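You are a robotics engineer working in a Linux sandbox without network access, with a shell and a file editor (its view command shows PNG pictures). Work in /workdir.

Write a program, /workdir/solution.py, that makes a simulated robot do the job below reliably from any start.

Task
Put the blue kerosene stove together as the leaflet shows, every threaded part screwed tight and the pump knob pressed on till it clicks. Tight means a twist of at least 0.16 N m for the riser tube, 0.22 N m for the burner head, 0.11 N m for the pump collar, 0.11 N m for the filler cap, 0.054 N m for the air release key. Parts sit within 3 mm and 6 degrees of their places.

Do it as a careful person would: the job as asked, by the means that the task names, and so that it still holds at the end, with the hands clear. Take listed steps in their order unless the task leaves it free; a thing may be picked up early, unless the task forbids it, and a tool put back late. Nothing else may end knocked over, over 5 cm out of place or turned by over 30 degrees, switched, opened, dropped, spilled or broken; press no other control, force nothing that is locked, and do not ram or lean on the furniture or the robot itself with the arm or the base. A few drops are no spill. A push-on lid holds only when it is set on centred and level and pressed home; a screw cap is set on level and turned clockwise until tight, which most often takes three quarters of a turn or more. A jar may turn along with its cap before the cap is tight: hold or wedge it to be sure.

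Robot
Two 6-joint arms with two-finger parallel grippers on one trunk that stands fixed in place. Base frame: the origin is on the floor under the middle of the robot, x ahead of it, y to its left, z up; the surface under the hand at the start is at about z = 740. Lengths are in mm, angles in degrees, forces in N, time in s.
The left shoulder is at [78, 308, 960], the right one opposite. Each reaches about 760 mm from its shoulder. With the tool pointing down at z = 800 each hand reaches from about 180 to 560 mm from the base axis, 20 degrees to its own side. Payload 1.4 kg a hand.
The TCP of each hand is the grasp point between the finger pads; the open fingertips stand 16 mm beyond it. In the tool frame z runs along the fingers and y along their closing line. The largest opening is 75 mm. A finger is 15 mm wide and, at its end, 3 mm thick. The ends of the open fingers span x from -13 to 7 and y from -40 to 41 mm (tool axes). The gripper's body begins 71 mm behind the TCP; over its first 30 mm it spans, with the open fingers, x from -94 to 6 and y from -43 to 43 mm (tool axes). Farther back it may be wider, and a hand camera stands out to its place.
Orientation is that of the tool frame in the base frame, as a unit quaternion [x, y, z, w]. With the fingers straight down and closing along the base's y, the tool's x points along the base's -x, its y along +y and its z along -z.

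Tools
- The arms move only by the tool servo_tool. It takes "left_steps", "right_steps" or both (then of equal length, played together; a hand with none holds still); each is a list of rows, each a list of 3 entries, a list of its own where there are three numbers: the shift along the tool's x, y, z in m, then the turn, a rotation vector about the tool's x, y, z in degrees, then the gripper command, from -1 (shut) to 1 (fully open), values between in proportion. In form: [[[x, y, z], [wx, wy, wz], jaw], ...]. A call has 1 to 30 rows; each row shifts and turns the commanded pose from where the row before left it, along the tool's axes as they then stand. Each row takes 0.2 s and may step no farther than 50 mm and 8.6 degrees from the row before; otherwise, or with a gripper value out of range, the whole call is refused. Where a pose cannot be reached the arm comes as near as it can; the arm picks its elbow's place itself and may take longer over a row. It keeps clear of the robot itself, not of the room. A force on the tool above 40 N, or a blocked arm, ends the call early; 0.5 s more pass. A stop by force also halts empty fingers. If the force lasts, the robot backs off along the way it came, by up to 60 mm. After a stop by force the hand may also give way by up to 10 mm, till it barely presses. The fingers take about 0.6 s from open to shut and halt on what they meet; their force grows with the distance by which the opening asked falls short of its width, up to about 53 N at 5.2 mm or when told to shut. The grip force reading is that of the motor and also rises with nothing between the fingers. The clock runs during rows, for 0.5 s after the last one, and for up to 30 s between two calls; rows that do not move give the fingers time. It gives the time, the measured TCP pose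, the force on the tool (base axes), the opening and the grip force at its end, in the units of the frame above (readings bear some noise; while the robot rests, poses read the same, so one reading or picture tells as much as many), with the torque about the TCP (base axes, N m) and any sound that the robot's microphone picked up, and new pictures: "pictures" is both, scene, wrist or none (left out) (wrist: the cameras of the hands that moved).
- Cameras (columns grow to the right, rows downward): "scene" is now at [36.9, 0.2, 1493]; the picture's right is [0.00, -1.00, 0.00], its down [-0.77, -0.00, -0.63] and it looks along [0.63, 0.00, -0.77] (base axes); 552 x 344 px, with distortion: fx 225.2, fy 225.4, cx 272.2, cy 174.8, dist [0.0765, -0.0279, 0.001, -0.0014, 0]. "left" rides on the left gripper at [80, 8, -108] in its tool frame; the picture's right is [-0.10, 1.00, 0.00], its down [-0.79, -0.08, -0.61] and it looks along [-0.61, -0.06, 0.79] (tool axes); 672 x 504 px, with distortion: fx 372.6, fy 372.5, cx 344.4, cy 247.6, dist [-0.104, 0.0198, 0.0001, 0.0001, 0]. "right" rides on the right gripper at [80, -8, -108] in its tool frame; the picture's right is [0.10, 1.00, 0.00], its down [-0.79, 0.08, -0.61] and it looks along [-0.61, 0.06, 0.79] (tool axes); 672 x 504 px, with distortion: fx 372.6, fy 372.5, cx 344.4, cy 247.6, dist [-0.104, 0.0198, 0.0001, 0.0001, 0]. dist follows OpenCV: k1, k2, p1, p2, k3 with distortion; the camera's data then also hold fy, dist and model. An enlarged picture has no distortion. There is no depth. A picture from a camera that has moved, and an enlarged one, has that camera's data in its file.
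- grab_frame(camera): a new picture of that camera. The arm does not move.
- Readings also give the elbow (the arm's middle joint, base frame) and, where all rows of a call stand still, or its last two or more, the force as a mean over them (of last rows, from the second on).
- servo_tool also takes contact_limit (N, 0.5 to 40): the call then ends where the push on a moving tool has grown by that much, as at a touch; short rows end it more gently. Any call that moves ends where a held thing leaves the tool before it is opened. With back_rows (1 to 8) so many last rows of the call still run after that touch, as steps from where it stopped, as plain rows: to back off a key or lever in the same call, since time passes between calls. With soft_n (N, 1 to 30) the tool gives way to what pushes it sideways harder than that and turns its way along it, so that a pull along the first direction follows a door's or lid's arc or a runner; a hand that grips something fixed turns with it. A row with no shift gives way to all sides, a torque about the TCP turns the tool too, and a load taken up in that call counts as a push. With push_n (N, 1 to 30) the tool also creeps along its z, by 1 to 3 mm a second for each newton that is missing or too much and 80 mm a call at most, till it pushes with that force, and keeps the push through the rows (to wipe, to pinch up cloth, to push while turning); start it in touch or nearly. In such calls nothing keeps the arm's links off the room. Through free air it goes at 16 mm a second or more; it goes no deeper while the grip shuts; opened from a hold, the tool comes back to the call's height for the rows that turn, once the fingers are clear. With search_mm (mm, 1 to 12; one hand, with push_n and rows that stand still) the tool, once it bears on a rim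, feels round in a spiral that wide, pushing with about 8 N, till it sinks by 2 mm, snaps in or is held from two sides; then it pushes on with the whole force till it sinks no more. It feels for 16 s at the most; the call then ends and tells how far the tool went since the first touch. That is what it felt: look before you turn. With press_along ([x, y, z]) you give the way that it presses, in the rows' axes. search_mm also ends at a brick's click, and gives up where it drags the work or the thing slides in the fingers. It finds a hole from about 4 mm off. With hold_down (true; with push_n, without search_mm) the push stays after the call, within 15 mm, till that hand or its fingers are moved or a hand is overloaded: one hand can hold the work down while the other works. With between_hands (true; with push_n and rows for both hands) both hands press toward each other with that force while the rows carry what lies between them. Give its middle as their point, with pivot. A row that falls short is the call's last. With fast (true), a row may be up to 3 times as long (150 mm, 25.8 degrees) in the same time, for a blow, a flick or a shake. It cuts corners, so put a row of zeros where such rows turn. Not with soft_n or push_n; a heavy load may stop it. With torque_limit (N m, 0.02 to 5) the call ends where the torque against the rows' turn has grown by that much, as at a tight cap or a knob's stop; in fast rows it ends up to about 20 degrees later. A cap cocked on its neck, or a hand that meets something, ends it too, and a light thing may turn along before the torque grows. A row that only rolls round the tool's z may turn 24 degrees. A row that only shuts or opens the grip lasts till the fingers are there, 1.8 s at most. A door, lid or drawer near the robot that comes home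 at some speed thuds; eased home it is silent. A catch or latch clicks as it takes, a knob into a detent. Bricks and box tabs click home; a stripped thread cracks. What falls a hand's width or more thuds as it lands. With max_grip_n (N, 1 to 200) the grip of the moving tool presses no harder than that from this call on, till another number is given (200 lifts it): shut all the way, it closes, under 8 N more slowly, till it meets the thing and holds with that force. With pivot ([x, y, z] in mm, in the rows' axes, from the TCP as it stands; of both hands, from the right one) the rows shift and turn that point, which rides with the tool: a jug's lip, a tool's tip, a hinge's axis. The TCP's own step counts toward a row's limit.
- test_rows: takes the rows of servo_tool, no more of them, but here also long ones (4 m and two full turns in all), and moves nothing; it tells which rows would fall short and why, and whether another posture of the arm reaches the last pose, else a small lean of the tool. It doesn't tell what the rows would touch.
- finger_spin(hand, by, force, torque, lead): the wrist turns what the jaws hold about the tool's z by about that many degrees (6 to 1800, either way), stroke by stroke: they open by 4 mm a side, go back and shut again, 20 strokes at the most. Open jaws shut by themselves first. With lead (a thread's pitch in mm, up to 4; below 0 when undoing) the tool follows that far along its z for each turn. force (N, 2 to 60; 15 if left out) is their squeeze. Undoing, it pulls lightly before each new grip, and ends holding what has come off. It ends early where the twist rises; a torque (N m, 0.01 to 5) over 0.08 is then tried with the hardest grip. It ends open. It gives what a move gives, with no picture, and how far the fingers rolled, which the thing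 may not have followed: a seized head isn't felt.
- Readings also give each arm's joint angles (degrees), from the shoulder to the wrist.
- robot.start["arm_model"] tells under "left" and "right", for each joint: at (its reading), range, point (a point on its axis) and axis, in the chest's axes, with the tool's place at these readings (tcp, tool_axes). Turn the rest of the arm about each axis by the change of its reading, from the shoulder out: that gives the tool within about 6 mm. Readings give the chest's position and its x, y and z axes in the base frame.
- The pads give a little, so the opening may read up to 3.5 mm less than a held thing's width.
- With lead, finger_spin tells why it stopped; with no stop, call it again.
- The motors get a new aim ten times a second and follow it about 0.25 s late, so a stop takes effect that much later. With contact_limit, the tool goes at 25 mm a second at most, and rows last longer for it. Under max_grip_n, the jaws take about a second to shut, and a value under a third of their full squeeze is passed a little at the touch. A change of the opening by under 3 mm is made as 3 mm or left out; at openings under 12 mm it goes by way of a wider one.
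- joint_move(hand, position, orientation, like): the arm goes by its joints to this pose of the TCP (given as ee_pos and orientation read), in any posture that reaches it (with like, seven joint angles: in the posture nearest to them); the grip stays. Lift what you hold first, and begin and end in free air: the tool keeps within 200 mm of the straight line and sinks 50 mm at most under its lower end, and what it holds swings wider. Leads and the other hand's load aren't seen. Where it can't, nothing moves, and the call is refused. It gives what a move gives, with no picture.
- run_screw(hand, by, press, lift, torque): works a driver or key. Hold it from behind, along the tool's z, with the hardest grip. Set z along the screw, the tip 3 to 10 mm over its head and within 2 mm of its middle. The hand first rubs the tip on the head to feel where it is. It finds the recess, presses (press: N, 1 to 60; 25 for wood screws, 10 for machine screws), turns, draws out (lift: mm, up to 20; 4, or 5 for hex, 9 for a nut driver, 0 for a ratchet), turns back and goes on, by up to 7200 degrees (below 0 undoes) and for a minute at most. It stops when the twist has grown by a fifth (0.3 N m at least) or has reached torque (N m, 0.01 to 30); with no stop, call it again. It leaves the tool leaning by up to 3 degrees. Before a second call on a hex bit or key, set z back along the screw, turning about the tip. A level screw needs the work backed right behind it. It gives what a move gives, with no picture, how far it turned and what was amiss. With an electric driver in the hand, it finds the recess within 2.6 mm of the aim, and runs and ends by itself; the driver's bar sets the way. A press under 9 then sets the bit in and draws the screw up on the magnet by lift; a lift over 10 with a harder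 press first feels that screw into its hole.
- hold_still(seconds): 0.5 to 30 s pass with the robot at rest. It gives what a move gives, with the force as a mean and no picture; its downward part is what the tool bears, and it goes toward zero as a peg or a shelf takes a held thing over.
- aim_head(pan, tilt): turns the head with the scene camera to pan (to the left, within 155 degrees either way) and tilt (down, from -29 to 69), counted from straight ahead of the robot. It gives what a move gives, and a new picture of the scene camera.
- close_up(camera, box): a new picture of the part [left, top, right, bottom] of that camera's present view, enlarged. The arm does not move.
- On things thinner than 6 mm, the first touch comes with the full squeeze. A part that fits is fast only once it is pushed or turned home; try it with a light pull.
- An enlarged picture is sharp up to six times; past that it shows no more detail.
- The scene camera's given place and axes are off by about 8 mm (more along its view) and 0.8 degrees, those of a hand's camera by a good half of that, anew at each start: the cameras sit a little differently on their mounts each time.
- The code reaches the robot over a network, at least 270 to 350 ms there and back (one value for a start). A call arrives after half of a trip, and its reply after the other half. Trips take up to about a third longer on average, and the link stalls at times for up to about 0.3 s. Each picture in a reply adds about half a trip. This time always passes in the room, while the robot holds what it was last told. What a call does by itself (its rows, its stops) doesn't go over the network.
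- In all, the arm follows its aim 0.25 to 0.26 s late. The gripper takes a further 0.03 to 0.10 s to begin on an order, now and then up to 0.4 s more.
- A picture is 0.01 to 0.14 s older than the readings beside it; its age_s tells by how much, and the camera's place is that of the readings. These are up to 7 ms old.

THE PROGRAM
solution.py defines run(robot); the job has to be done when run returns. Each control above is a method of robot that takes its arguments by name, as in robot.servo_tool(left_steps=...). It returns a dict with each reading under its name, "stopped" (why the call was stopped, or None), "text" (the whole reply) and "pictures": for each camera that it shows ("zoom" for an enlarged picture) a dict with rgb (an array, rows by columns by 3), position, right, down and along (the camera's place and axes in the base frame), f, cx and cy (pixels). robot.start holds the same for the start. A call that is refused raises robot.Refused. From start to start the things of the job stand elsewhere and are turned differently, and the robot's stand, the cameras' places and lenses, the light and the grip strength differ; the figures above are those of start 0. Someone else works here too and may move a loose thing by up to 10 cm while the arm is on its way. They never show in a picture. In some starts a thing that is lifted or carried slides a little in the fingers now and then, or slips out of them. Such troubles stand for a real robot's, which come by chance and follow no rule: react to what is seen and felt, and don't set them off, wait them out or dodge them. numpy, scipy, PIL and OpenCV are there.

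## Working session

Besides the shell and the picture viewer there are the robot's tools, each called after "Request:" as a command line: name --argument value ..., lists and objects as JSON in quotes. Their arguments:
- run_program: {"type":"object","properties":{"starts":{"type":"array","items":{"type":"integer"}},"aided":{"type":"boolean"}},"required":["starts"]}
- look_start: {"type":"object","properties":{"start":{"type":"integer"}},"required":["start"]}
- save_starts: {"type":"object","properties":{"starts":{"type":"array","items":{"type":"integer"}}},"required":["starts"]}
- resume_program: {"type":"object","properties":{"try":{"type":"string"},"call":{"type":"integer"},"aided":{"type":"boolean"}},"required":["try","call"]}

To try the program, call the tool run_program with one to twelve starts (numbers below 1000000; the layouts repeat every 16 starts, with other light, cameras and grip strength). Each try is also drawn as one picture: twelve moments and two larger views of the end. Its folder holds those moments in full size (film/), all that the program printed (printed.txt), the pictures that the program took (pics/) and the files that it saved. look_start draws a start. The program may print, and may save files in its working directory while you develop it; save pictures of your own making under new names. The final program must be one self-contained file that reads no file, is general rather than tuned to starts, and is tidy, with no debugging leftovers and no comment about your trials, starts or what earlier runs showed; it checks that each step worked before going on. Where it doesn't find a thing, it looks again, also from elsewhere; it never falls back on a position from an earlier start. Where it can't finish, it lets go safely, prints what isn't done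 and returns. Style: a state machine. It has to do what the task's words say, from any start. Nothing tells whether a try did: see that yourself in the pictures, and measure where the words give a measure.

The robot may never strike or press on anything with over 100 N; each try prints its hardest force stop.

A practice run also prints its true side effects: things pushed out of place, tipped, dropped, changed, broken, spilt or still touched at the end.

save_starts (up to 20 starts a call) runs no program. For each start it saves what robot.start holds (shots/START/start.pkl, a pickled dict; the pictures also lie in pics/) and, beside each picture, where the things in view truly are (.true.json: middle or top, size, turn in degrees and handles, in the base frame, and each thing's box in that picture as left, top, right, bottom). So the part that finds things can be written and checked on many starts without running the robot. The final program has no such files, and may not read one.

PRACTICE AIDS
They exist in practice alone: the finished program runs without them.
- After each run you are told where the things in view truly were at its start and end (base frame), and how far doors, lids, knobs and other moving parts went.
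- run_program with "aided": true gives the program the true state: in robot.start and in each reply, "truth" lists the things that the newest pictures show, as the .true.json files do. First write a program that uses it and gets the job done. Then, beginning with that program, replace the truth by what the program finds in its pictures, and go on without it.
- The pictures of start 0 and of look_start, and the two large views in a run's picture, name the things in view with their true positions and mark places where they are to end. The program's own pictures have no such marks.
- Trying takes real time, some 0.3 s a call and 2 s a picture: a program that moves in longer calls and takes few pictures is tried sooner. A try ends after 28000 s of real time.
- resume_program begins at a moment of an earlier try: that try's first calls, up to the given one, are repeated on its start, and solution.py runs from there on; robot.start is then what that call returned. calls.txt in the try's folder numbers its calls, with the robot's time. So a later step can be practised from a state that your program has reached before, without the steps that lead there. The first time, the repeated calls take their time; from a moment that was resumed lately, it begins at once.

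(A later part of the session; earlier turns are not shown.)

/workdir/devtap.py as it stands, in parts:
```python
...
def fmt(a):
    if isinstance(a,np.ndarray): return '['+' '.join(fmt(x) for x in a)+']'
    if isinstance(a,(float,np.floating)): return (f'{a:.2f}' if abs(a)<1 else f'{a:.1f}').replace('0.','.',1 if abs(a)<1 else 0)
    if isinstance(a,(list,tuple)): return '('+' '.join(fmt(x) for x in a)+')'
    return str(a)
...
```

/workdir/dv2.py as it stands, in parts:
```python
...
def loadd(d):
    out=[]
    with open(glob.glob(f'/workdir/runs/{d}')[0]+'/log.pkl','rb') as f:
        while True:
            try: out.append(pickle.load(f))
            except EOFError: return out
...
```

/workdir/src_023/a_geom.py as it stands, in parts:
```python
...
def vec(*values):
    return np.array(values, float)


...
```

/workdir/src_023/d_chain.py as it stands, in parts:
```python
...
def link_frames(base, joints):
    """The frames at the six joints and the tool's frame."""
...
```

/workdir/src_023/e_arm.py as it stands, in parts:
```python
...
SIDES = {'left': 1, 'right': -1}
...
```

```bash
cd /workdir; grep -E "=====|TOPPLE|recognise|put |RESULT|SETBACK|REPLY|STOP|shut |Trace" runs/023_start406/dev.txt | sed 's/ c[0-9]* / /; s/\.0 / /g; s/ \.00/ 0/g' | cut -c1-220
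```

```text
49s p16 ===== burner head False 120MB
65s p17 shut 48.3 [-.88 .09 -.24] (T [468.5 -149.3] -1 48 -7 2)
71s p17 TOPPLE burner head 68 [498.4 -317.6 750.5]
82s p20 recognise burner head 64 ((0 0 .82 .16 -69) (64 -177 .97 .63 89) (165 -168 .88 .25 -46) (165 18 .83 .22 -48)) (T [472.6 -26.9] -17 58 -50 65)
94s p21 shut 48.1 [.71 .99 .94] (T [473.6 -26.8] -17 58 -49 65)
105s p21 put burner head 2 [487.8 -316.7 740.0] (T [467.8 -20.5] 0 46 -147 0)
105s p21 RESULT burner head 0 ((T [467.8 -20.5] 0 46 -147 0))
105s p21 ===== air release key 1 116MB
118s p22 shut 3.9 [-.53 -.00 .77] (T [532.4 -136.5] 0 23 -17 2)
125s p22 TOPPLE air release key 98 [418.1 -378 797.7]
136s p25 recognise air release key 113 ((90 150 .98 .55 25) (113 147 .99 .63 42)) (T [524.1 -85.1] -5 17 -28 111)
147s p26 REPLY servo_tool {'stopped': 'stopped in row 2 (right hand): the force on the tool passed its limit at 50 N (the readings are from after the stop); the commanded pose is now the measured one', 'stopped in row 2 
150s p26 REPLY servo_tool {'stopped': 'stopped in row 2 (right hand): the force on the tool passed its limit at 40 N (the readings are from after the stop); the commanded pose is now the measured one', 'stopped in row 2 
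153s p26 REPLY servo_tool {'stopped': 'stopped in row 2 (right hand): the force on the tool passed its limit at 43 N (the readings are from after the stop); the commanded pose is now the measured one', 'stopped in row 2 
156s p26 shut 22.8 [1.5 -2.8 -7.9] (T [519.9 -83.6] -4 18 -28 108)
168s p26 put air release key 29 [402.1 -396.3 740.0] (T [565.5 -94.1] 0 22 -90 0)
172s p28 recognise air release key 0 ((0 -6 .97 .64 41)) (T [565.5 -94.1] 0 22 -90 0)
172s p28 RESULT air release key 0 ((T [565.5 -94.1] 0 22 -90 0))
172s p28 ===== pump knob False 116MB
185s p29 shut 24.6 [-1.6 .88 -1.3] (T [370.5 147.9] 0 22 -13 1)
196s p29 put pump knob 0 [469.5 -483.3 740.0] (T [638.3 -14.6] 0 22 -53 0)
213s p30 shut 24.6 [-7.6 -6.7 -1.9] (T [630.4 -7.6] 0 22 -53 1)
219s p30 TOPPLE pump knob 69 [489.1 -472.1 766.9]
229s p33 recognise pump knob 90 ((0 0 .84 .27 -27) (45 30 .91 .28 -24) (90 147 .96 .43 6) (180 0 .81 .20 -36) (45 -144 .90 .25 -28) (90 -36 .84 .27 -26)) (T [614.5 -17.6] -4 29 -34 93)
240s p34 shut 24.2 [-.20 .71 -2.0] (T [614.4 -16.6] -4 29 -34 93)
252s p34 put pump knob 6 [474.4 -479.2 740.0] (T [634.9 -11.0] 0 22 141 0)
256s p36 recognise pump knob 0 ((0 0 .96 .42 4) (45 144 .96 .32 -16) (90 -9 .87 .24 -32) (180 0 .87 .17 -40) (45 -30 .84 .22 -37) (90 165 .80 .24 -34)) (T [634.9 -11.0] 0 22 141 0)
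256s p36 RESULT pump knob 0 ((T [634.9 -11.0] 0 22 141 0))
256s p36 ===== inner burner cap 1 116MB
270s p37 shut 20.7 [-.58 .55 -.01] (T [251.3 -128.7] 0 18 29 1)
278s p37 TOPPLE inner burner cap 100 [411 15.4 805.0]
295s p40 recognise inner burner cap 0 ((0 0 .99 .43 3) (90 138 .98 .25 -16) (180 0 .99 .39 -2) (90 -39 .96 .27 -21)) (T [128.1 -117.6] 0 18 -37 0)
295s p40 RESULT inner burner cap 0 ((T [128.1 -117.6] 0 18 -37 0))
295s p40 ===== priming cup True 134MB
318s p41 shut 46.5 [-8.1 8.8 -2.6] (T [280.2 -207.7] 0 15 7 2)
325s p41 TOPPLE priming cup 100 [343.1 -22.8 806.0]
342s p44 recognise priming cup 0 ((0 0 .96 .44 18) (180 0 .93 .25 -52)) (T [169.6 -177.0] 0 13 -41 0)
342s p44 RESULT priming cup 0 ((T [169.6 -177.0] 0 13 -41 0))
342s p44 ===== filler cap 1 134MB
356s p45 shut 32 [.79 .03 -3.0] (T [-288.5 -187.9] 0 24 -6 0)
364s p45 TOPPLE filler cap 98 [404.4 475.6 794.9]
374s p48 recognise filler cap 90 ((0 0 .69 .23 -31) (90 -150 .86 .57 32) (154 15 .74 .28 -29) (90 27 .82 .49 19) (154 -162 .71 .26 -33)) (T [-288.6 -228.2] -9 41 24 101)
392s p50 shut 32.2 [-.96 -.07 -.26] (T [-288.6 -228.2] -9 41 24 100)
404s p50 put filler cap 90 [407.9 479.7 740.0] (T [-309 -209.5] -9 41 -63 101)
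407s p52 recognise filler cap 90 ((0 0 .78 .26 -24) (90 126 .85 .44 6) (154 36 .76 .20 -47) (90 -54 .76 .51 19) (154 -144 .74 .22 -43)) (T [-309 -209.5] -9 41 -63 101)
419s p53 shut 32.4 [-.31 -.18 -1.2] (T [-309 -209.5] -9 41 -63 100)
432s p53 put filler cap 6 [415.4 483.8 740.0] (T [-305 -209.1] 0 24 -19 180)
432s p53 RESULT filler cap 0 ((T [-305 -209.1] 0 24 -19 180))
432s p53 ===== riser tube False 134MB
448s p54 shut 24.6 [-.38 .14 .61] (T [302 -122.4] 0 57 -17 0)
455s p54 TOPPLE riser tube 67 [426.4 -79.6 751.6]
466s p57 recognise riser tube 90 ((0 48 .73 .23 -66) (90 -144 .95 .47 27) (90 36 .75 .21 -63)) (T [257.5 -138.0] -1 26 132 91)
477s p58 shut 27.8 [-3 -1.5 -1.8] (T [257.5 -138.0] -1 26 127 91)
489s p58 put riser tube 0 [305.5 -119.2 740.0] (T [301 -221.3] 0 57 18 0)
489s p58 RESULT riser tube 0 ((T [301 -221.3] 0 57 18 0))
489s p58 ===== outer burner cap 1 134MB
504s p59 shut 40 [.73 .23 -1.3] (T [304.4 46.1] 0 29 -4 0)
516s p59 put outer burner cap 0 [361.7 -284.8 740.0] (T [458.9 -145.5] 0 28 -24 0)
529s p60 shut 40 [-1.1 -.26 -1.4] (T [457.8 -144.6] 0 28 -24 0)
542s p60 put outer burner cap 0 [336.6 -271 740.0] (T [448.7 -177.0] 0 28 -143 0)
544s p62 recognise outer burner cap 0 ((0 0 .99 .40 1) (90 -168 .75 .14 -58) (180 0 .99 .23 -55) (90 12 .75 .12 -94)) (T [448.7 -177.0] 0 28 -143 0)
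544s p62 RESULT outer burner cap 0 ((T [448.7 -177.0] 0 28 -143 0))
544s p62 ===== pump collar False 135MB
555s p63 REPLY servo_tool {'the right forearm leant on something, up to 18 N': ''}
556s p63 REPLY servo_tool {'the right forearm leant on something, up to 25 N': ''}
558s p63 REPLY servo_tool {'the right forearm leant on something, up to 31 N': '', 'hardest press of base, trunk or arm so far': '31 N'}
559s p63 REPLY servo_tool {'the right forearm leant on something, up to 38 N': '', 'hardest press of base, trunk or arm so far': '38 N'}
560s p63 REPLY servo_tool {'stopped': 'stopped in row 2 (right hand): the arm was blocked (forearm on something outside); the commanded pose is now the measured one', 'the right forearm leant on something, up to 41 N': '
561s p63 REPLY joint_move {'the right forearm leant on something, up to 6 N': '', 'hardest press of base, trunk or arm so far': '41 N'}
563s p63 REPLY servo_tool {'hardest press of base, trunk or arm so far': '41 N'}
563s p63 shut 0 [-5.9 -23.4 -17.4] (T [352.1 -104.2] 0 15 5 0)
563s p63 SETBACK Trouble('the fingers have missed the pump collar')
564s p63 REPLY servo_tool {'hardest press of base, trunk or arm so far': '41 N'}
566s p63 REPLY servo_tool {'hardest press of base, trunk or arm so far': '41 N'}
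568s p63 REPLY servo_tool {'hardest press of base, trunk or arm so far': '41 N'}
569s p63 REPLY servo_tool {'hardest press of base, trunk or arm so far': '41 N'}
574s p63 REPLY servo_tool {'hardest press of base, trunk or arm so far': '41 N'}
574s p65 recognise pump collar 0 ((0 0 .99 .69 56) (180 0 .95 .46 18)) (T [352.1 -104.2] 0 15 5 0)
574s p65 RESULT pump collar 0 ((T [352.1 -104.2] 0 15 5 0))
574s p65 ===== burner head 1 135MB
580s p65 REPLY servo_tool {'hardest press of base, trunk or arm so far': '41 N'}
582s p66 REPLY servo_tool {'hardest press of base, trunk or arm so far': '41 N'}
585s p66 REPLY servo_tool {'hardest press of base, trunk or arm so far': '41 N'}
586s p66 REPLY servo_tool {'hardest press of base, trunk or arm so far': '41 N'}
586s p66 shut 47.8 [-.26 .63 1.5] (T [467.8 -20.5] 0 47 -147 1)
588s p66 REPLY servo_tool {'hardest press of base, trunk or arm so far': '41 N'}
593s p66 REPLY servo_tool {'hardest press of base, trunk or arm so far': '41 N'}
593s p66 TOPPLE burner head 90 [530.7 -333 786.5]
594s p66 REPLY servo_tool {'hardest press of base, trunk or arm so far': '41 N'}
596s p66 REPLY servo_tool {'hardest press of base, trunk or arm so far': '41 N'}
599s p66 REPLY servo_tool {'hardest press of base, trunk or arm so far': '41 N'}
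603s p67 REPLY servo_tool {'hardest press of base, trunk or arm so far': '41 N'}
603s p69 recognise burner head 64 ((0 0 .84 .15 -84) (64 165 .96 .64 90) (165 141 .89 .27 -39) (165 -48 .90 .27 -41)) (T [483.7 21.8] -19 60 -49 63)
607s p69 REPLY servo_tool {'hardest press of base, trunk or arm so far': '41 N'}
609s p70 REPLY servo_tool {'hardest press of base, trunk or arm so far': '41 N'}
611s p70 REPLY servo_tool {'hardest press of base, trunk or arm so far': '41 N'}
613s p70 REPLY servo_tool {'hardest press of base, trunk or arm so far': '41 N'}
614s p70 REPLY servo_tool {'hardest press of base, trunk or arm so far': '41 N'}
615s p70 REPLY servo_tool {'hardest press of base, trunk or arm so far': '41 N'}
617s p70 REPLY servo_tool {'hardest press of base, trunk or arm so far': '41 N'}
617s p70 shut 49.2 [-1.6 -.32 -.04] (T [482.7 21.7] -19 60 -50 63)
620s p70 REPLY servo_tool {'hardest press of base, trunk or arm so far': '41 N'}
623s p70 REPLY servo_tool {'hardest press of base, trunk or arm so far': '41 N'}
625s p70 REPLY servo_tool {'hardest press of base, trunk or arm so far': '41 N'}
627s p70 REPLY servo_tool {'hardest press of base, trunk or arm so far': '41 N'}
629s p70 REPLY servo_tool {'hardest press of base, trunk or arm so far': '41 N'}
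629s p70 put burner head 2 [505.5 -312.1 740.0] (T [469.3 -.13] 0 46 21 0)
629s p70 RESULT burner head 0 ((T [469.3 -.13] 0 46 21 0))
629s p70 ===== air release key 0 135MB
635s p70 REPLY servo_tool {'hardest press of base, trunk or arm so far': '41 N'}
637s p71 REPLY servo_tool {'hardest press of base, trunk or arm so far': '41 N'}
639s p71 REPLY servo_tool {'hardest press of base, trunk or arm so far': '41 N'}
641s p71 REPLY servo_tool {'hardest press of base, trunk or arm so far': '41 N'}
641s p71 shut 23.2 [-.26 .51 -.01] (T [565.5 -94.1] 0 22 -90 0)
643s p71 REPLY servo_tool {'hardest press of base, trunk or arm so far': '41 N'}
647s p71 REPLY servo_tool {'hardest press of base, trunk or arm so far': '41 N'}
647s p71 TOPPLE air release key 69 [409 -427.9 759.1]
649s p71 REPLY servo_tool {'hardest press of base, trunk or arm so far': '41 N'}
651s p71 REPLY servo_tool {'hardest press of base, trunk or arm so far': '41 N'}
654s p71 REPLY servo_tool {'hardest press of base, trunk or arm so far': '41 N'}
659s p72 REPLY servo_tool {'hardest press of base, trunk or arm so far': '41 N'}
659s p74 recognise air release key 113 ((90 159 .94 .50 17) (113 159 .97 .61 41)) (T [589.6 -102.2] -5 17 -13 111)
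664s p74 REPLY servo_tool {'hardest press of base, trunk or arm so far': '41 N'}
667s p75 REPLY servo_tool {'hardest press of base, trunk or arm so far': '41 N'}
669s p75 REPLY servo_tool {'stopped': 'stopped in row 6 (right hand): the force on the tool passed its limit at 42 N (the readings are from after the stop); the commanded pose is now the measured one', 'hardest press of 
670s p75 REPLY joint_move {'hardest press of base, trunk or arm so far': '41 N'}
671s p75 REPLY servo_tool {'hardest press of base, trunk or arm so far': '41 N'}
672s p75 REPLY servo_tool {'stopped': 'stopped in row 2 (right hand): the force on the tool passed its limit at 55 N (the readings are from after the stop); the commanded pose is now the measured one', 'hardest press of 
674s p75 REPLY joint_move {'hardest press of base, trunk or arm so far': '41 N'}
675s p75 REPLY servo_tool {'hardest press of base, trunk or arm so far': '41 N'}
676s p75 REPLY servo_tool {'stopped': 'stopped in row 2 (right hand): the force on the tool passed its limit at 47 N (the readings are from after the stop); the commanded pose is now the measured one', 'hardest press of 
677s p75 REPLY joint_move {'hardest press of base, trunk or arm so far': '41 N'}
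679s p75 REPLY servo_tool {'hardest press of base, trunk or arm so far': '41 N'}
679s p75 shut 22.8 [10.4 -4.2 -9.4] (T [588.7 -102.3] -5 17 -13 110)
681s p75 REPLY servo_tool {'hardest press of base, trunk or arm so far': '41 N'}
685s p75 REPLY servo_tool {'hardest press of base, trunk or arm so far': '41 N'}
688s p75 REPLY servo_tool {'hardest press of base, trunk or arm so far': '41 N'}
689s p75 REPLY servo_tool {'hardest press of base, trunk or arm so far': '41 N'}
691s p75 REPLY servo_tool {'hardest press of base, trunk or arm so far': '41 N'}
691s p75 put air release key 29 [382.7 -418.2 740.0] (T [581.7 -103.2] 0 22 74 0)
694s p75 REPLY servo_tool {'hardest press of base, trunk or arm so far': '41 N'}
694s p77 recognise air release key 0 ((0 159 .96 .62 40)) (T [581.7 -103.2] 0 22 74 0)
694s p77 RESULT air release key 0 ((T [581.7 -103.2] 0 22 74 0))
694s p77 ===== pump knob 1 135MB
700s p77 REPLY servo_tool {'hardest press of base, trunk or arm so far': '41 N'}
703s p78 REPLY servo_tool {'hardest press of base, trunk or arm so far': '41 N'}
705s p78 REPLY servo_tool {'hardest press of base, trunk or arm so far': '41 N'}
706s p78 REPLY servo_tool {'hardest press of base, trunk or arm so far': '41 N'}
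707s p78 REPLY servo_tool {'hardest press of base, trunk or arm so far': '41 N'}
709s p78 REPLY servo_tool {'hardest press of base, trunk or arm so far': '41 N'}
709s p78 shut 24.8 [-.94 -3.2 -.83] (T [630.8 -10.5] 0 22 142 0)
711s p78 REPLY servo_tool {'hardest press of base, trunk or arm so far': '41 N'}
716s p78 REPLY servo_tool {'hardest press of base, trunk or arm so far': '41 N'}
716s p78 TOPPLE pump knob 100 [501.5 -456.6 806.2]
718s p78 REPLY servo_tool {'hardest press of base, trunk or arm so far': '41 N'}
720s p78 REPLY servo_tool {'hardest press of base, trunk or arm so far': '41 N'}
723s p78 REPLY servo_tool {'hardest press of base, trunk or arm so far': '41 N'}
726s p79 REPLY servo_tool {'hardest press of base, trunk or arm so far': '41 N'}
726s p81 recognise pump knob 90 ((0 0 .83 .23 -31) (45 159 .87 .23 -24) (90 90 .92 .39 -2) (180 0 .85 .29 -21) (45 -30 .78 .20 -34) (90 -96 .82 .34 -12)) (T [588.5 128.4] -4 29 92 93)
730s p81 REPLY servo_tool {'hardest press of base, trunk or arm so far': '41 N'}
733s p82 REPLY servo_tool {'hardest press of base, trunk or arm so far': '41 N'}
735s p82 REPLY servo_tool {'hardest press of base, trunk or arm so far': '41 N'}
739s p82 REPLY servo_tool {'hardest press of base, trunk or arm so far': '41 N'}
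741s p82 REPLY servo_tool {'hardest press of base, trunk or arm so far': '41 N'}
744s p82 REPLY servo_tool {'hardest press of base, trunk or arm so far': '41 N'}
747s p83 REPLY servo_tool {'hardest press of base, trunk or arm so far': '41 N'}
747s p85 recognise pump knob 45 ((0 0 .87 .26 -28) (45 69 .93 .38 -4) (90 -60 .92 .29 -23) (180 0 .83 .20 -35) (45 -102 .90 .28 -25) (90 129 .87 .32 -16)) (T [569.8 59.6] -7 32 -132 95)
752s p85 REPLY servo_tool {'hardest press of base, trunk or arm so far': '41 N'}
755s p86 REPLY servo_tool {'hardest press of base, trunk or arm so far': '41 N'}
757s p86 REPLY servo_tool {'hardest press of base, trunk or arm so far': '41 N'}
758s p86 REPLY servo_tool {'hardest press of base, trunk or arm so far': '41 N'}
760s p86 REPLY servo_tool {'hardest press of base, trunk or arm so far': '41 N'}
760s p86 shut 26.7 [-.48 1.3 -.07] (T [569.8 59.6] -6 32 -132 95)
762s p86 REPLY servo_tool {'hardest press of base, trunk or arm so far': '41 N'}
765s p86 REPLY servo_tool {'hardest press of base, trunk or arm so far': '41 N'}
767s p86 REPLY servo_tool {'hardest press of base, trunk or arm so far': '41 N'}
769s p86 REPLY servo_tool {'hardest press of base, trunk or arm so far': '41 N'}
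< truncated lines 178-187 >
... or arm so far': '41 N'}
790s p87 REPLY servo_tool {'hardest press of base, trunk or arm so far': '41 N'}
792s p87 REPLY servo_tool {'hardest press of base, trunk or arm so far': '41 N'}
792s p87 shut 20.5 [-.44 -.30 1.2] (T [126.2 -118.8] 0 19 -38 1)
794s p87 REPLY servo_tool {'hardest press of base, trunk or arm so far': '41 N'}
799s p87 REPLY servo_tool {'hardest press of base, trunk or arm so far': '41 N'}
799s p87 TOPPLE inner burner cap 69 [374.6 94 758.1]
801s p87 REPLY servo_tool {'hardest press of base, trunk or arm so far': '41 N'}
803s p87 REPLY servo_tool {'hardest press of base, trunk or arm so far': '41 N'}
805s p87 REPLY servo_tool {'hardest press of base, trunk or arm so far': '41 N'}
810s p88 REPLY servo_tool {'hardest press of base, trunk or arm so far': '41 N'}
810s p90 recognise inner burner cap 0 ((0 0 .86 .33 -7) (90 144 .93 .17 -22) (180 0 .85 .25 -24) (90 -36 .73 .24 -25)) (T [74.4 -197.7] -2 25 155 90)
810s p90 RESULT inner burner cap 0 ((T [74.4 -197.7] -2 25 155 90))
810s p90 ===== priming cup 1 135MB
817s p90 REPLY servo_tool {'hardest press of base, trunk or arm so far': '41 N'}
819s p91 REPLY servo_tool {'hardest press of base, trunk or arm so far': '41 N'}
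822s p91 REPLY servo_tool {'hardest press of base, trunk or arm so far': '41 N'}
823s p91 REPLY servo_tool {'hardest press of base, trunk or arm so far': '41 N'}
824s p91 REPLY servo_tool {'hardest press of base, trunk or arm so far': '41 N'}
826s p91 REPLY servo_tool {'hardest press of base, trunk or arm so far': '41 N'}
827s p91 REPLY servo_tool {'hardest press of base, trunk or arm so far': '41 N'}
829s p91 REPLY servo_tool {'hardest press of base, trunk or arm so far': '41 N'}
829s p91 shut 48.3 [-9.4 -6.6 -2.3] (T [163.2 -165.7] 0 13 -38 0)
831s p91 REPLY servo_tool {'hardest press of base, trunk or arm so far': '41 N'}
836s p91 REPLY servo_tool {'hardest press of base, trunk or arm so far': '41 N'}
836s p91 TOPPLE priming cup 99 [360.6 -19.8 803.4]
838s p91 REPLY servo_tool {'hardest press of base, trunk or arm so far': '41 N'}
840s p91 REPLY servo_tool {'hardest press of base, trunk or arm so far': '41 N'}
845s p91 REPLY servo_tool {'hardest press of base, trunk or arm so far': '41 N'}
850s p91 REPLY servo_tool {'hardest press of base, trunk or arm so far': '41 N'}
853s p92 REPLY servo_tool {'hardest press of base, trunk or arm so far': '41 N'}
853s p94 recognise priming cup 0 ((0 0 .98 .47 33) (180 0 .91 .29 -39)) (T [215.4 -164.3] 0 13 63 0)
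853s p94 RESULT priming cup 0 ((T [215.4 -164.3] 0 13 63 0))
853s p94 ===== filler cap 0 135MB
860s p94 REPLY servo_tool {'hardest press of base, trunk or arm so far': '41 N'}
863s p94 REPLY servo_tool {'hardest press of base, trunk or arm so far': '41 N'}
866s p95 REPLY servo_tool {'hardest press of base, trunk or arm so far': '41 N'}
868s p95 REPLY servo_tool {'hardest press of base, trunk or arm so far': '41 N'}
869s p95 REPLY servo_tool {'hardest press of base, trunk or arm so far': '41 N'}
871s p95 REPLY servo_tool {'hardest press of base, trunk or arm so far': '41 N'}
872s p95 REPLY servo_tool {'hardest press of base, trunk or arm so far': '41 N'}
873s p95 REPLY servo_tool {'hardest press of base, trunk or arm so far': '41 N'}
875s p95 REPLY servo_tool {'hardest press of base, trunk or arm so far': '41 N'}
875s p95 shut 32 [7.1 -7.3 -3.1] (T [-311.2 -223.9] -1 27 -17 174)
877s p95 REPLY servo_tool {'hardest press of base, trunk or arm so far': '41 N'}
881s p95 REPLY servo_tool {'hardest press of base, trunk or arm so far': '41 N'}
881s p95 TOPPLE filler cap 69 [421.7 475.6 766.7]
883s p95 REPLY servo_tool {'hardest press of base, trunk or arm so far': '41 N'}
885s p95 REPLY servo_tool {'hardest press of base, trunk or arm so far': '41 N'}
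888s p95 REPLY servo_tool {'hardest press of base, trunk or arm so far': '41 N'}
892s p96 REPLY servo_tool {'hardest press of base, trunk or arm so far': '41 N'}
892s p98 recognise filler cap 154 ((0 0 .94 .30 -19) (154 168 .98 .46 14) (154 -3 .98 .28 -30)) (T [-300.7 -186.4] -10 33 48 152)
897s p98 REPLY servo_tool {'hardest press of base, trunk or arm so far': '41 N'}
897s p99 SETBACK Trouble('the filler cap is not where it was')
898s p99 REPLY servo_tool {'hardest press of base, trunk or arm so far': '41 N'}
900s p99 REPLY servo_tool {'hardest press of base, trunk or arm so far': '41 N'}
903s p99 REPLY servo_tool {'hardest press of base, trunk or arm so far': '41 N'}
906s p100 REPLY servo_tool {'hardest press of base, trunk or arm so far': '41 N'}
906s p102 recognise filler cap 154 ((0 0 .93 .37 -5) (154 -177 .98 .46 14) (154 -6 .97 .30 -23)) (T [-300.7 -186.4] -10 33 48 152)
911s p102 REPLY servo_tool {'hardest press of base, trunk or arm so far': '41 N'}
914s p103 REPLY servo_tool {'hardest press of base, trunk or arm so far': '41 N'}
916s p103 REPLY servo_tool {'hardest press of base, trunk or arm so far': '41 N'}
917s p103 REPLY servo_tool {'hardest press of base, trunk or arm so far': '41 N'}
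919s p103 REPLY servo_tool {'hardest press of base, trunk or arm so far': '41 N'}
920s p103 REPLY servo_tool {'hardest press of base, trunk or arm so far': '41 N'}
921s p103 REPLY servo_tool {'hardest press of base, trunk or arm so far': '41 N'}
923s p103 REPLY servo_tool {'hardest press of base, trunk or arm so far': '41 N'}
923s p103 shut 32 [-3.2 5.5 -1.4] (T [-296.9 -184.9] -10 33 48 153)
925s p103 REPLY servo_tool {'hardest press of base, trunk or arm so far': '41 N'}
930s p103 REPLY servo_tool {'hardest press of base, trunk or arm so far': '41 N'}
932s p103 REPLY servo_tool {'hardest press of base, trunk or arm so far': '41 N'}
933s p103 REPLY servo_tool {'hardest press of base, trunk or arm so far': '41 N'}
935s p103 REPLY servo_tool {'hardest press of base, trunk or arm so far': '41 N'}
935s p103 put filler cap 64 [431.1 461.9 740.0] (T [-322 -194.0] -9 32 1 152)
938s p103 REPLY servo_tool {'hardest press of base, trunk or arm so far': '41 N'}
938s p105 recognise filler cap 154 ((0 0 .84 .22 -32) (154 -111 .98 .48 19) (154 60 .95 .35 -11)) (T [-322 -194.0] -9 32 1 152)
944s p105 REPLY servo_tool {'hardest press of base, trunk or arm so far': '41 N'}
947s p106 REPLY servo_tool {'hardest press of base, trunk or arm so far': '41 N'}
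949s p106 REPLY servo_tool {'hardest press of base, trunk or arm so far': '41 N'}
951s p106 REPLY servo_tool {'hardest press of base, trunk or arm so far': '41 N'}
951s p106 shut 31.1 [-.72 -.59 -1.2] (T [-322 -194.0] -9 32 1 152)
953s p106 REPLY servo_tool {'hardest press of base, trunk or arm so far': '41 N'}
957s p106 REPLY servo_tool {'hardest press of base, trunk or arm so far': '41 N'}
959s p106 REPLY servo_tool {'hardest press of base, trunk or arm so far': '41 N'}
961s p106 REPLY servo_tool {'hardest press of base, trunk or arm so far': '41 N'}
963s p106 REPLY servo_tool {'hardest press of base, trunk or arm so far': '41 N'}
963s p106 put filler cap 154 [423.9 495.5 740.0] (T [-324.3 -191.3] -9 32 -125 152)
965s p106 REPLY servo_tool {'hardest press of base, trunk or arm so far': '41 N'}
965s p108 recognise filler cap 154 ((0 0 .93 .39 -2) (154 117 .98 .59 46) (154 -54 .97 .33 -17)) (T [-324.3 -191.3] -9 32 -125 152)
972s p108 REPLY servo_tool {'hardest press of base, trunk or arm so far': '41 N'}
974s p109 REPLY servo_tool {'hardest press of base, trunk or arm so far': '41 N'}
977s p109 REPLY servo_tool {'hardest press of base, trunk or arm so far': '41 N'}
978s p109 REPLY servo_tool {'hardest press of base, trunk or arm so far': '41 N'}
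978s p109 shut 31.5 [-1.4 -.64 -2.1] (T [-324.4 -190.3] -8 31 -124 152)
981s p109 REPLY servo_tool {'hardest press of base, trunk or arm so far': '41 N'}
985s p109 REPLY servo_tool {'hardest press of base, trunk or arm so far': '41 N'}
988s p109 REPLY servo_tool {'hardest press of base, trunk or arm so far': '41 N'}
989s p109 REPLY servo_tool {'hardest press of base, trunk or arm so far': '41 N'}
992s p109 REPLY servo_tool {'hardest press of base, trunk or arm so far': '41 N'}
992s p109 put filler cap 70 [424.7 495.9 740.0] (T [-303.3 -173.6] -9 32 86 152)
995s p109 REPLY servo_tool {'hardest press of base, trunk or arm so far': '41 N'}
995s p111 recognise filler cap 154 ((0 0 .88 .38 -2) (90 -9 .74 .26 -31) (154 -9 .97 .51 25) (90 162 .75 .24 -28) (154 165 .93 .26 -33)) (T [-303.3 -173.6] -9 32 86 152)
999s p111 REPLY servo_tool {'hardest press of base, trunk or arm so far': '41 N'}
1002s p112 REPLY servo_tool {'hardest press of base, trunk or arm so far': '41 N'}
1004s p112 REPLY servo_tool {'hardest press of base, trunk or arm so far': '41 N'}
1005s p112 REPLY servo_tool {'hardest press of base, trunk or arm so far': '41 N'}
1007s p112 REPLY servo_tool {'hardest press of base, trunk or arm so far': '41 N'}
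1007s p112 shut 31.3 [-2.1 -.50 -.78] (T [-303.3 -173.6] -9 32 83 152)
1009s p112 REPLY servo_tool {'hardest press of base, trunk or arm so far': '41 N'}
1012s p112 REPLY servo_tool {'hardest press of base, trunk or arm so far': '41 N'}
1014s p112 REPLY servo_tool {'hardest press of base, trunk or arm so far': '41 N'}
1016s p112 REPLY servo_tool {'hardest press of base, trunk or arm so far': '41 N'}
1018s p112 REPLY servo_tool {'hardest press of base, trunk or arm so far': '41 N'}
1018s p112 put filler cap 154 [439.2 480.6 740.0] (T [-312.4 -173.7] -9 32 23 152)
1020s p112 REPLY servo_tool {'hardest press of base, trunk or arm so far': '41 N'}
1020s p114 recognise filler cap 0 ((0 0 .94 .51 19) (90 -36 .74 .27 -29) (154 -42 .97 .46 13) (154 132 .93 .28 -27)) (T [-312.4 -173.7] -9 32 23 152)
1020s p114 RESULT filler cap 0 ((T [-312.4 -173.7] -9 32 23 152))
1020s p114 ===== riser tube 1 136MB
1025s p114 REPLY servo_tool {'hardest press of base, trunk or arm so far': '41 N'}
1029s p114 REPLY servo_tool {'hardest press of base, trunk or arm so far': '41 N'}
1035s p115 REPLY servo_tool {'hardest press of base, trunk or arm so far': '41 N'}
1038s p116 REPLY servo_tool {'hardest press of base, trunk or arm so far': '41 N'}
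1040s p116 REPLY servo_tool {'hardest press of base, trunk or arm so far': '41 N'}
1042s p116 REPLY servo_tool {'hardest press of base, trunk or arm so far': '41 N'}
1042s p116 shut 24.6 [.93 1 1.7] (T [302.2 -223.2] 0 57 18 0)
1044s p116 REPLY servo_tool {'hardest press of base, trunk or arm so far': '41 N'}
1048s p116 REPLY servo_tool {'hardest press of base, trunk or arm so far': '41 N'}
1050s p116 REPLY servo_tool {'the right forearm leant on something, up to 9 N': '', 'hardest press of base, trunk or arm so far': '41 N'}
1052s p116 REPLY servo_tool {'the right forearm leant on something, up to 10 N': '', 'hardest press of base, trunk or arm so far': '41 N'}
1054s p116 REPLY servo_tool {'hardest press of base, trunk or arm so far': '41 N'}
1054s p116 put riser tube 0 [305.5 -148.4 740.0] (T [332.1 -220.5] 0 57 98 0)
1056s p116 REPLY servo_tool {'hardest press of base, trunk or arm so far': '41 N'}
1056s p118 recognise riser tube 0 ((0 -6 .97 .70 113)) (T [332.1 -220.5] 0 57 98 0)
1056s p118 RESULT riser tube 0 ((T [332.1 -220.5] 0 57 98 0))
1056s p118 ===== outer burner cap 0 136MB
1061s p118 REPLY servo_tool {'hardest press of base, trunk or arm so far': '41 N'}
1064s p119 REPLY servo_tool {'hardest press of base, trunk or arm so far': '41 N'}
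1066s p119 REPLY servo_tool {'hardest press of base, trunk or arm so far': '41 N'}
1067s p119 REPLY servo_tool {'hardest press of base, trunk or arm so far': '41 N'}
1068s p119 REPLY servo_tool {'hardest press of base, trunk or arm so far': '41 N'}
1070s p119 REPLY servo_tool {'hardest press of base, trunk or arm so far': '41 N'}
1070s p119 shut 39.1 [.69 -.10 1.1] (T [447.6 -176.1] 0 28 -143 0)
1072s p119 REPLY servo_tool {'hardest press of base, trunk or arm so far': '41 N'}
1076s p119 REPLY servo_tool {'hardest press of base, trunk or arm so far': '41 N'}
1076s p119 TOPPLE outer burner cap 69 [428.9 -328.7 760.9]
1078s p119 REPLY servo_tool {'hardest press of base, trunk or arm so far': '41 N'}
1080s p119 REPLY servo_tool {'hardest press of base, trunk or arm so far': '41 N'}
1082s p119 REPLY servo_tool {'hardest press of base, trunk or arm so far': '41 N'}
1086s p120 REPLY servo_tool {'hardest press of base, trunk or arm so far': '41 N'}
1086s p122 recognise outer burner cap 90 ((0 0 .76 .19 -42) (90 -6 .97 .40 0) (180 0 .75 .17 -75) (90 174 .97 .66 58)) (T [496.1 -95.6] -8 49 -179 90)
1090s p122 REPLY servo_tool {'hardest press of base, trunk or arm so far': '41 N'}
1093s p123 REPLY servo_tool {'hardest press of base, trunk or arm so far': '41 N'}
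1095s p123 REPLY servo_tool {'hardest press of base, trunk or arm so far': '41 N'}
1097s p123 REPLY servo_tool {'hardest press of base, trunk or arm so far': '41 N'}
1097s p123 shut 39.6 [.23 -.13 -.79] (T [495.1 -95.7] -9 49 -178 90)
1099s p123 REPLY servo_tool {'hardest press of base, trunk or arm so far': '41 N'}
1104s p123 REPLY servo_tool {'hardest press of base, trunk or arm so far': '41 N'}
1106s p123 REPLY servo_tool {'hardest press of base, trunk or arm so far': '41 N'}
1107s p123 REPLY servo_tool {'hardest press of base, trunk or arm so far': '41 N'}
1109s p123 REPLY servo_tool {'hardest press of base, trunk or arm so far': '41 N'}
1109s p123 put outer burner cap 6 [379.1 -300.2 740.0] (T [469.5 -125.0] 0 28 -11 0)
1114s p123 REPLY servo_tool {'hardest press of base, trunk or arm so far': '41 N'}
1114s p125 recognise outer burner cap 0 ((0 0 .98 .76 73) (90 156 .75 .15 -57) (180 0 .98 .42 6) (90 -18 .75 .12 -92)) (T [469.5 -125.0] 0 28 -11 0)
1114s p125 RESULT outer burner cap 0 ((T [469.5 -125.0] 0 28 -11 0))
1114s p125 ===== pump collar 1 136MB
1120s p125 REPLY servo_tool {'hardest press of base, trunk or arm so far': '41 N'}
1122s p126 REPLY servo_tool {'hardest press of base, trunk or arm so far': '41 N'}
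1124s p126 REPLY servo_tool {'hardest press of base, trunk or arm so far': '41 N'}
1126s p126 REPLY servo_tool {'hardest press of base, trunk or arm so far': '41 N'}
1126s p126 shut 30.6 [.15 1.1 -1.5] (T [352 -103.2] 0 15 6 0)
1129s p126 REPLY servo_tool {'hardest press of base, trunk or arm so far': '41 N'}
1134s p126 REPLY servo_tool {'hardest press of base, trunk or arm so far': '41 N'}
1134s p126 TOPPLE pump collar 99 [426.1 -158.9 802.0]
1135s p126 REPLY servo_tool {'hardest press of base, trunk or arm so far': '41 N'}
1138s p126 REPLY servo_tool {'hardest press of base, trunk or arm so far': '41 N'}
1140s p126 REPLY servo_tool {'hardest press of base, trunk or arm so far': '41 N'}
1144s p127 REPLY servo_tool {'hardest press of base, trunk or arm so far': '41 N'}
1144s p129 recognise pump collar 0 ((0 0 .97 .84 84) (180 0 .87 .50 29)) (T [313.7 -78.7] 0 15 -79 0)
1144s p129 RESULT pump collar 0 ((T [313.7 -78.7] 0 15 -79 0))
1147s p129 REPLY servo_tool {'hardest press of base, trunk or arm so far': '41 N'}
1148s p129 REPLY servo_tool {'hardest press of base, trunk or arm so far': '41 N'}
1152s p129 REPLY servo_tool {'hardest press of base, trunk or arm so far': '41 N'}
```

```bash
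cd /workdir; cat devlog.py; cat src/d_chain.py; grep -l "leant" runs/02*/dev.txt; grep -h "leant" runs/02[12]*/dev.txt | cut -c1-150 | head
```

```text
import pickle, os, cv2, time
import re
KNOWN=re.compile(r'(text|time_s|(left|right)(_ee_pos|_orientation|_wrist_|_grip_|_joint angles|_elbow|_mean force| joints allow)|chest |head pan|truth|arm_model|pictures|real|taken|stops so far|[0-9.]+ times;)')
class Cut(BaseException): pass
class Log:
    say=None; limit=1200
    """wraps robot; appends (name,args,reply without rgb) to log.pkl; own copies of the pictures in p/"""
    def __init__(s,robot):
        s._r=robot; s.start=robot.start; s.Refused=robot.Refused; s._f=open('log.pkl','ab'); s._n=0; s.calls=0; s.last=dict(robot.start)
        os.makedirs('p',exist_ok=True); s._rec('start',{},robot.start)
    def _rec(s,name,k,r):
        d={a:b for a,b in r.items() if a!='pictures'}; d['pictures']={}
        for c,p in (r.get('pictures') or {}).items():
            s._n+=1; p['n']=s._n
            p['file']=os.path.abspath(f'p/{s._n:03d}_{k.get("camera",c)[0]}{"z" if c=="zoom" else ""}.png')
            cv2.imwrite(p['file'],p['rgb'][:,:,::-1],[cv2.IMWRITE_PNG_COMPRESSION,1])
            d['pictures'][c]={a:b for a,b in p.items() if a!='rgb'}
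        d['call']=s.calls
        pickle.dump((name,k,d),s._f); s._f.flush()
    def note(s,tag,**k):
        pickle.dump(('note:'+tag,k,{'call':s.calls}),s._f); s._f.flush()
    def __getattr__(s,name):
        f=getattr(s._r,name)
        def g(**k):
            s.calls+=1
            if s.last.get('time_s',0)>s.limit or s.calls>1500: raise Cut()
            t=time.time(); r=f(**k); r['real']=time.time()-t; s._rec(name,k,r); s.last.update({a:b for a,b in r.items() if a in('time_s','truth')})
            odd={a:b for a,b in r.items() if not KNOWN.match(a) and b is not None}
            if odd and s.say: s.say('REPLY',name,odd)
            return r
        return g
def rundir(run):
    import glob
    return glob.glob(f'/workdir/runs/{int(run):03d}_*')[0]
def load(run):
    import glob, json
    d=rundir(run); out=[]
    with open(d+'/log.pkl','rb') as f:
        while True:
            try: e=pickle.load(f)
            except EOFError: break
            for c,p in e[2].get('pictures',{}).items():
                if 'file' not in p:
                    for j in glob.glob(f'{d}/pics/*_{c}.json'):
                        m=json.load(open(j))
                        if m['position']==list(p['position']) and m['cx']==p['cx'] and m['cy']==p['cy']: p['file']=j[:-4]+'png'
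            out.append(e)
    return out
def rgb(p):
    if 'rgb' not in p: p['rgb']=cv2.imread(p['file'])[:,:,::-1].copy()
    return p
from c_search import *


# ---------------------------------------------------------------------------
# Kinematics. Joints: swivel, shoulder, elbow, wrist pitch, wrist yaw, roll
# ---------------------------------------------------------------------------

SHOULDER, UPPER_ARM, FOREARM, WRIST, HAND = vec(20, 0, 0), vec(0, 0, 264), vec(245, 0, 60), 74.0, vec(44, 0, 166.3)
# Near its full stretch the arm strays from its readings, so the elbow is kept well bent.
LOWEST, HIGHEST = vec(-140, -80, 44, -84, -84, -114), vec(140, 112, 168, 84, 84, 114)


def link_frames(base, joints):
    """The frames at the six joints and the tool's frame."""
    swivel, shoulder, elbow, pitch, yaw, roll = joints
    frames = [flat_pose(base, swivel)]
    for offset, rotation in ((SHOULDER, turn([0, shoulder, 0])), (UPPER_ARM, turn([0, elbow - 90, 0])),
                             (FOREARM, turn([0, pitch - 90, 0])), (-UP * WRIST, turn([yaw, 0, 0])),
                             (0 * UP, TOOL_DOWN @ turn([0, 0, roll])), (HAND, None)):
        frames.append(frames[-1] @ pose(offset, rotation))
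    return frames


def tool_at(base, joints):
    return link_frames(base, joints)[-1]


def joints_for(base, tool, stretch=False):
    """The joints that give this tool pose, or None where it lies beyond the stretched arm."""
    wrist = apply(tool, -HAND) - base
    swivel = heading(wrist)
    axes = turn([0, 0, -swivel]) @ tool[:3, :3] @ TOOL_DOWN
    tilt = math.atan2(axes[0, 2], axes[2, 2])
    yaw = -math.degrees(math.asin(np.clip(axes[1, 2], -1, 1)))
    roll = -math.degrees(math.atan2(axes[1, 0], axes[1, 1]))
    out, up = math.hypot(*wrist[:2]) + WRIST * math.sin(tilt) - SHOULDER[0], wrist[2] + WRIST * math.cos(tilt)
    upper, fore = norm(UPPER_ARM), norm(FOREARM)
    cosine = (out * out + up * up - upper ** 2 - fore ** 2) / (2 * upper * fore)
    if abs(cosine) > 1 and not stretch:
        return None
    bend = math.acos(np.clip(cosine, -1, 1))
    shoulder = math.degrees(math.atan2(out, up) - math.atan2(fore * math.sin(bend), upper + fore * math.cos(bend)))
    elbow = math.degrees(bend + math.atan2(FOREARM[2], FOREARM[0]))
    return vec(swivel, shoulder, elbow, math.degrees(tilt) + 180 - shoulder - elbow, yaw, roll)


def joint_slack(joints):
    """How many degrees the joints stand inside their working ranges."""
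    return -90.0 if joints is None else float(np.minimum(joints - LOWEST, HIGHEST - joints).min())


def joint_twists(base, joints, point):
    """Per joint, the motion of a point on the tool (mm per radian) and the joint's axis."""
    frames = link_frames(base, joints)
    axes = np.array([frame[:3, column] for frame, column in zip(frames, (2, 1, 1, 1, 0, 2))])
    return np.cross(axes, point - np.array([frame[:3, 3] for frame in frames[:6]])), axes
runs/023_start406/dev.txt
runs/023_start415/dev.txt
```

```bash
cd /workdir; sed -i "s/real|taken|stops so far/real|taken|hardest press|stops so far/" devlog.py; grep "leant" runs/023_start415/dev.txt | cut -c1-120; cat > /tmp/a.py <<'EOF'
import sys; sys.path[:0]=['/workdir','/workdir/src','/tmp']
from dv2 import *
from devtap import fmt
for run in ('023_start406','023_start415'):
  T={}
  for n,k,r in loadd(run):
    for t in r.get('truth',()): T[t['name']]=t
    if any('leant' in key for key in r):
        side='right' if any('right forearm' in key for key in r) else 'left'; sg=SIDES[side]
        a=np.array(r[side+'_joint angles'])[[0,1,3,4,5,6]]-vec(0,0,0,0,90,0); a*=vec(-sg,1,1,1,sg,-sg)
        base=vec(60,300*sg,960)
        F=link_frames(base,a)
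        print(run,r['time_s'],[k for k in r if 'leant' in k][0][-20:],fmt(a.round()),'elbow',F[2][:3,3].round(),'wp',F[3][:3,3].round(),'wy',F[4][:3,3].round(),'tcp',F[6][:3,3].round(),T['stove tank']['centre'],T['stove tank']['yaw'])
EOF
python3 /tmp/a.py
```

```text
566s c279 p68 REPLY servo_tool {'the left forearm leant on something, up to 9 N': ''}
568s c280 p68 REPLY servo_tool {'the left forearm leant on something, up to 20 N': ''}
570s c281 p68 REPLY servo_tool {'the left forearm leant on something, up to 19 N': ''}
023_start406 554.8 omething, up to 18 N [38.0 63.0 71.0 63.0 -29.0 -49.0] elbow [ 260. -143. 1081.] wp [432.  -8. 956.] wy [415. -22. 885.] tcp [ 431. -148.  770.] [568.0, 89.0, 801.0] -97.0
023_start406 556.1 omething, up to 25 N [38.0 62.0 72.0 62.0 -29.0 -49.0] elbow [ 261. -144. 1082.] wp [432. -11. 953.] wy [415. -24. 882.] tcp [ 432. -150.  766.] [568.0, 89.0, 801.0] -97.0
023_start406 557.5 omething, up to 31 N [38.0 63.0 72.0 62.0 -29.0 -48.0] elbow [ 262. -145. 1081.] wp [433. -13. 952.] wy [416. -26. 881.] tcp [ 432. -152.  765.] [568.0, 89.0, 801.0] -97.0
023_start406 558.8 omething, up to 38 N [37.0 64.0 72.0 63.0 -29.0 -48.0] elbow [ 264. -144. 1078.] wp [435. -13. 947.] wy [417. -27. 877.] tcp [ 430. -155.  762.] [568.0, 89.0, 801.0] -97.0
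023_start406 560.3 omething, up to 41 N [38.0 62.0 71.0 64.0 -29.0 -48.0] elbow [ 260. -143. 1082.] wp [432.  -7. 957.] wy [415. -21. 886.] tcp [ 431. -147.  771.] [568.0, 89.0, 801.0] -97.0
023_start406 561.4 something, up to 6 N [38.0 62.0 71.0 64.0 -29.0 -48.0] elbow [ 259. -142. 1082.] wp [431.  -6. 958.] wy [414. -19. 887.] tcp [ 430. -146.  771.] [568.0, 89.0, 801.0] -97.0
023_start406 1049.9 something, up to 9 N [32.0 63.0 74.0 76.0 1.0 1.0] elbow [ 277. -167. 1081.] wp [459. -56. 945.] wy [425. -77. 883.] tcp [ 315. -140.  766.] [568.0, 89.0, 801.0] -97.0
023_start406 1051.6 omething, up to 10 N [32.0 63.0 73.0 76.0 1.0 1.0] elbow [ 277. -167. 1081.] wp [458. -55. 947.] wy [425. -76. 885.] tcp [ 315. -139.  768.] [568.0, 89.0, 801.0] -97.0
023_start415 565.8 something, up to 9 N [5.0 30.0 119.0 38.0 48.0 -98.0] elbow [ 210.  313. 1190.] wp [ 389.  328. 1013.] wy [382. 327. 939.] tcp [365. 419. 795.] [331.0, -22.0, 801.0] -86.0
023_start415 568.1 omething, up to 20 N [5.0 32.0 118.0 25.0 48.0 -98.0] elbow [ 220.  315. 1183.] wp [ 394.  330. 1000.] wy [400. 331. 927.] tcp [410. 426. 784.] [331.0, -22.0, 801.0] -86.0
023_start415 570.0 omething, up to 19 N [5.0 32.0 118.0 24.0 48.0 -98.0] elbow [ 219.  314. 1184.] wp [ 394.  330. 1002.] wy [402. 331. 929.] tcp [415. 426. 786.] [331.0, -22.0, 801.0] -86.0
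```

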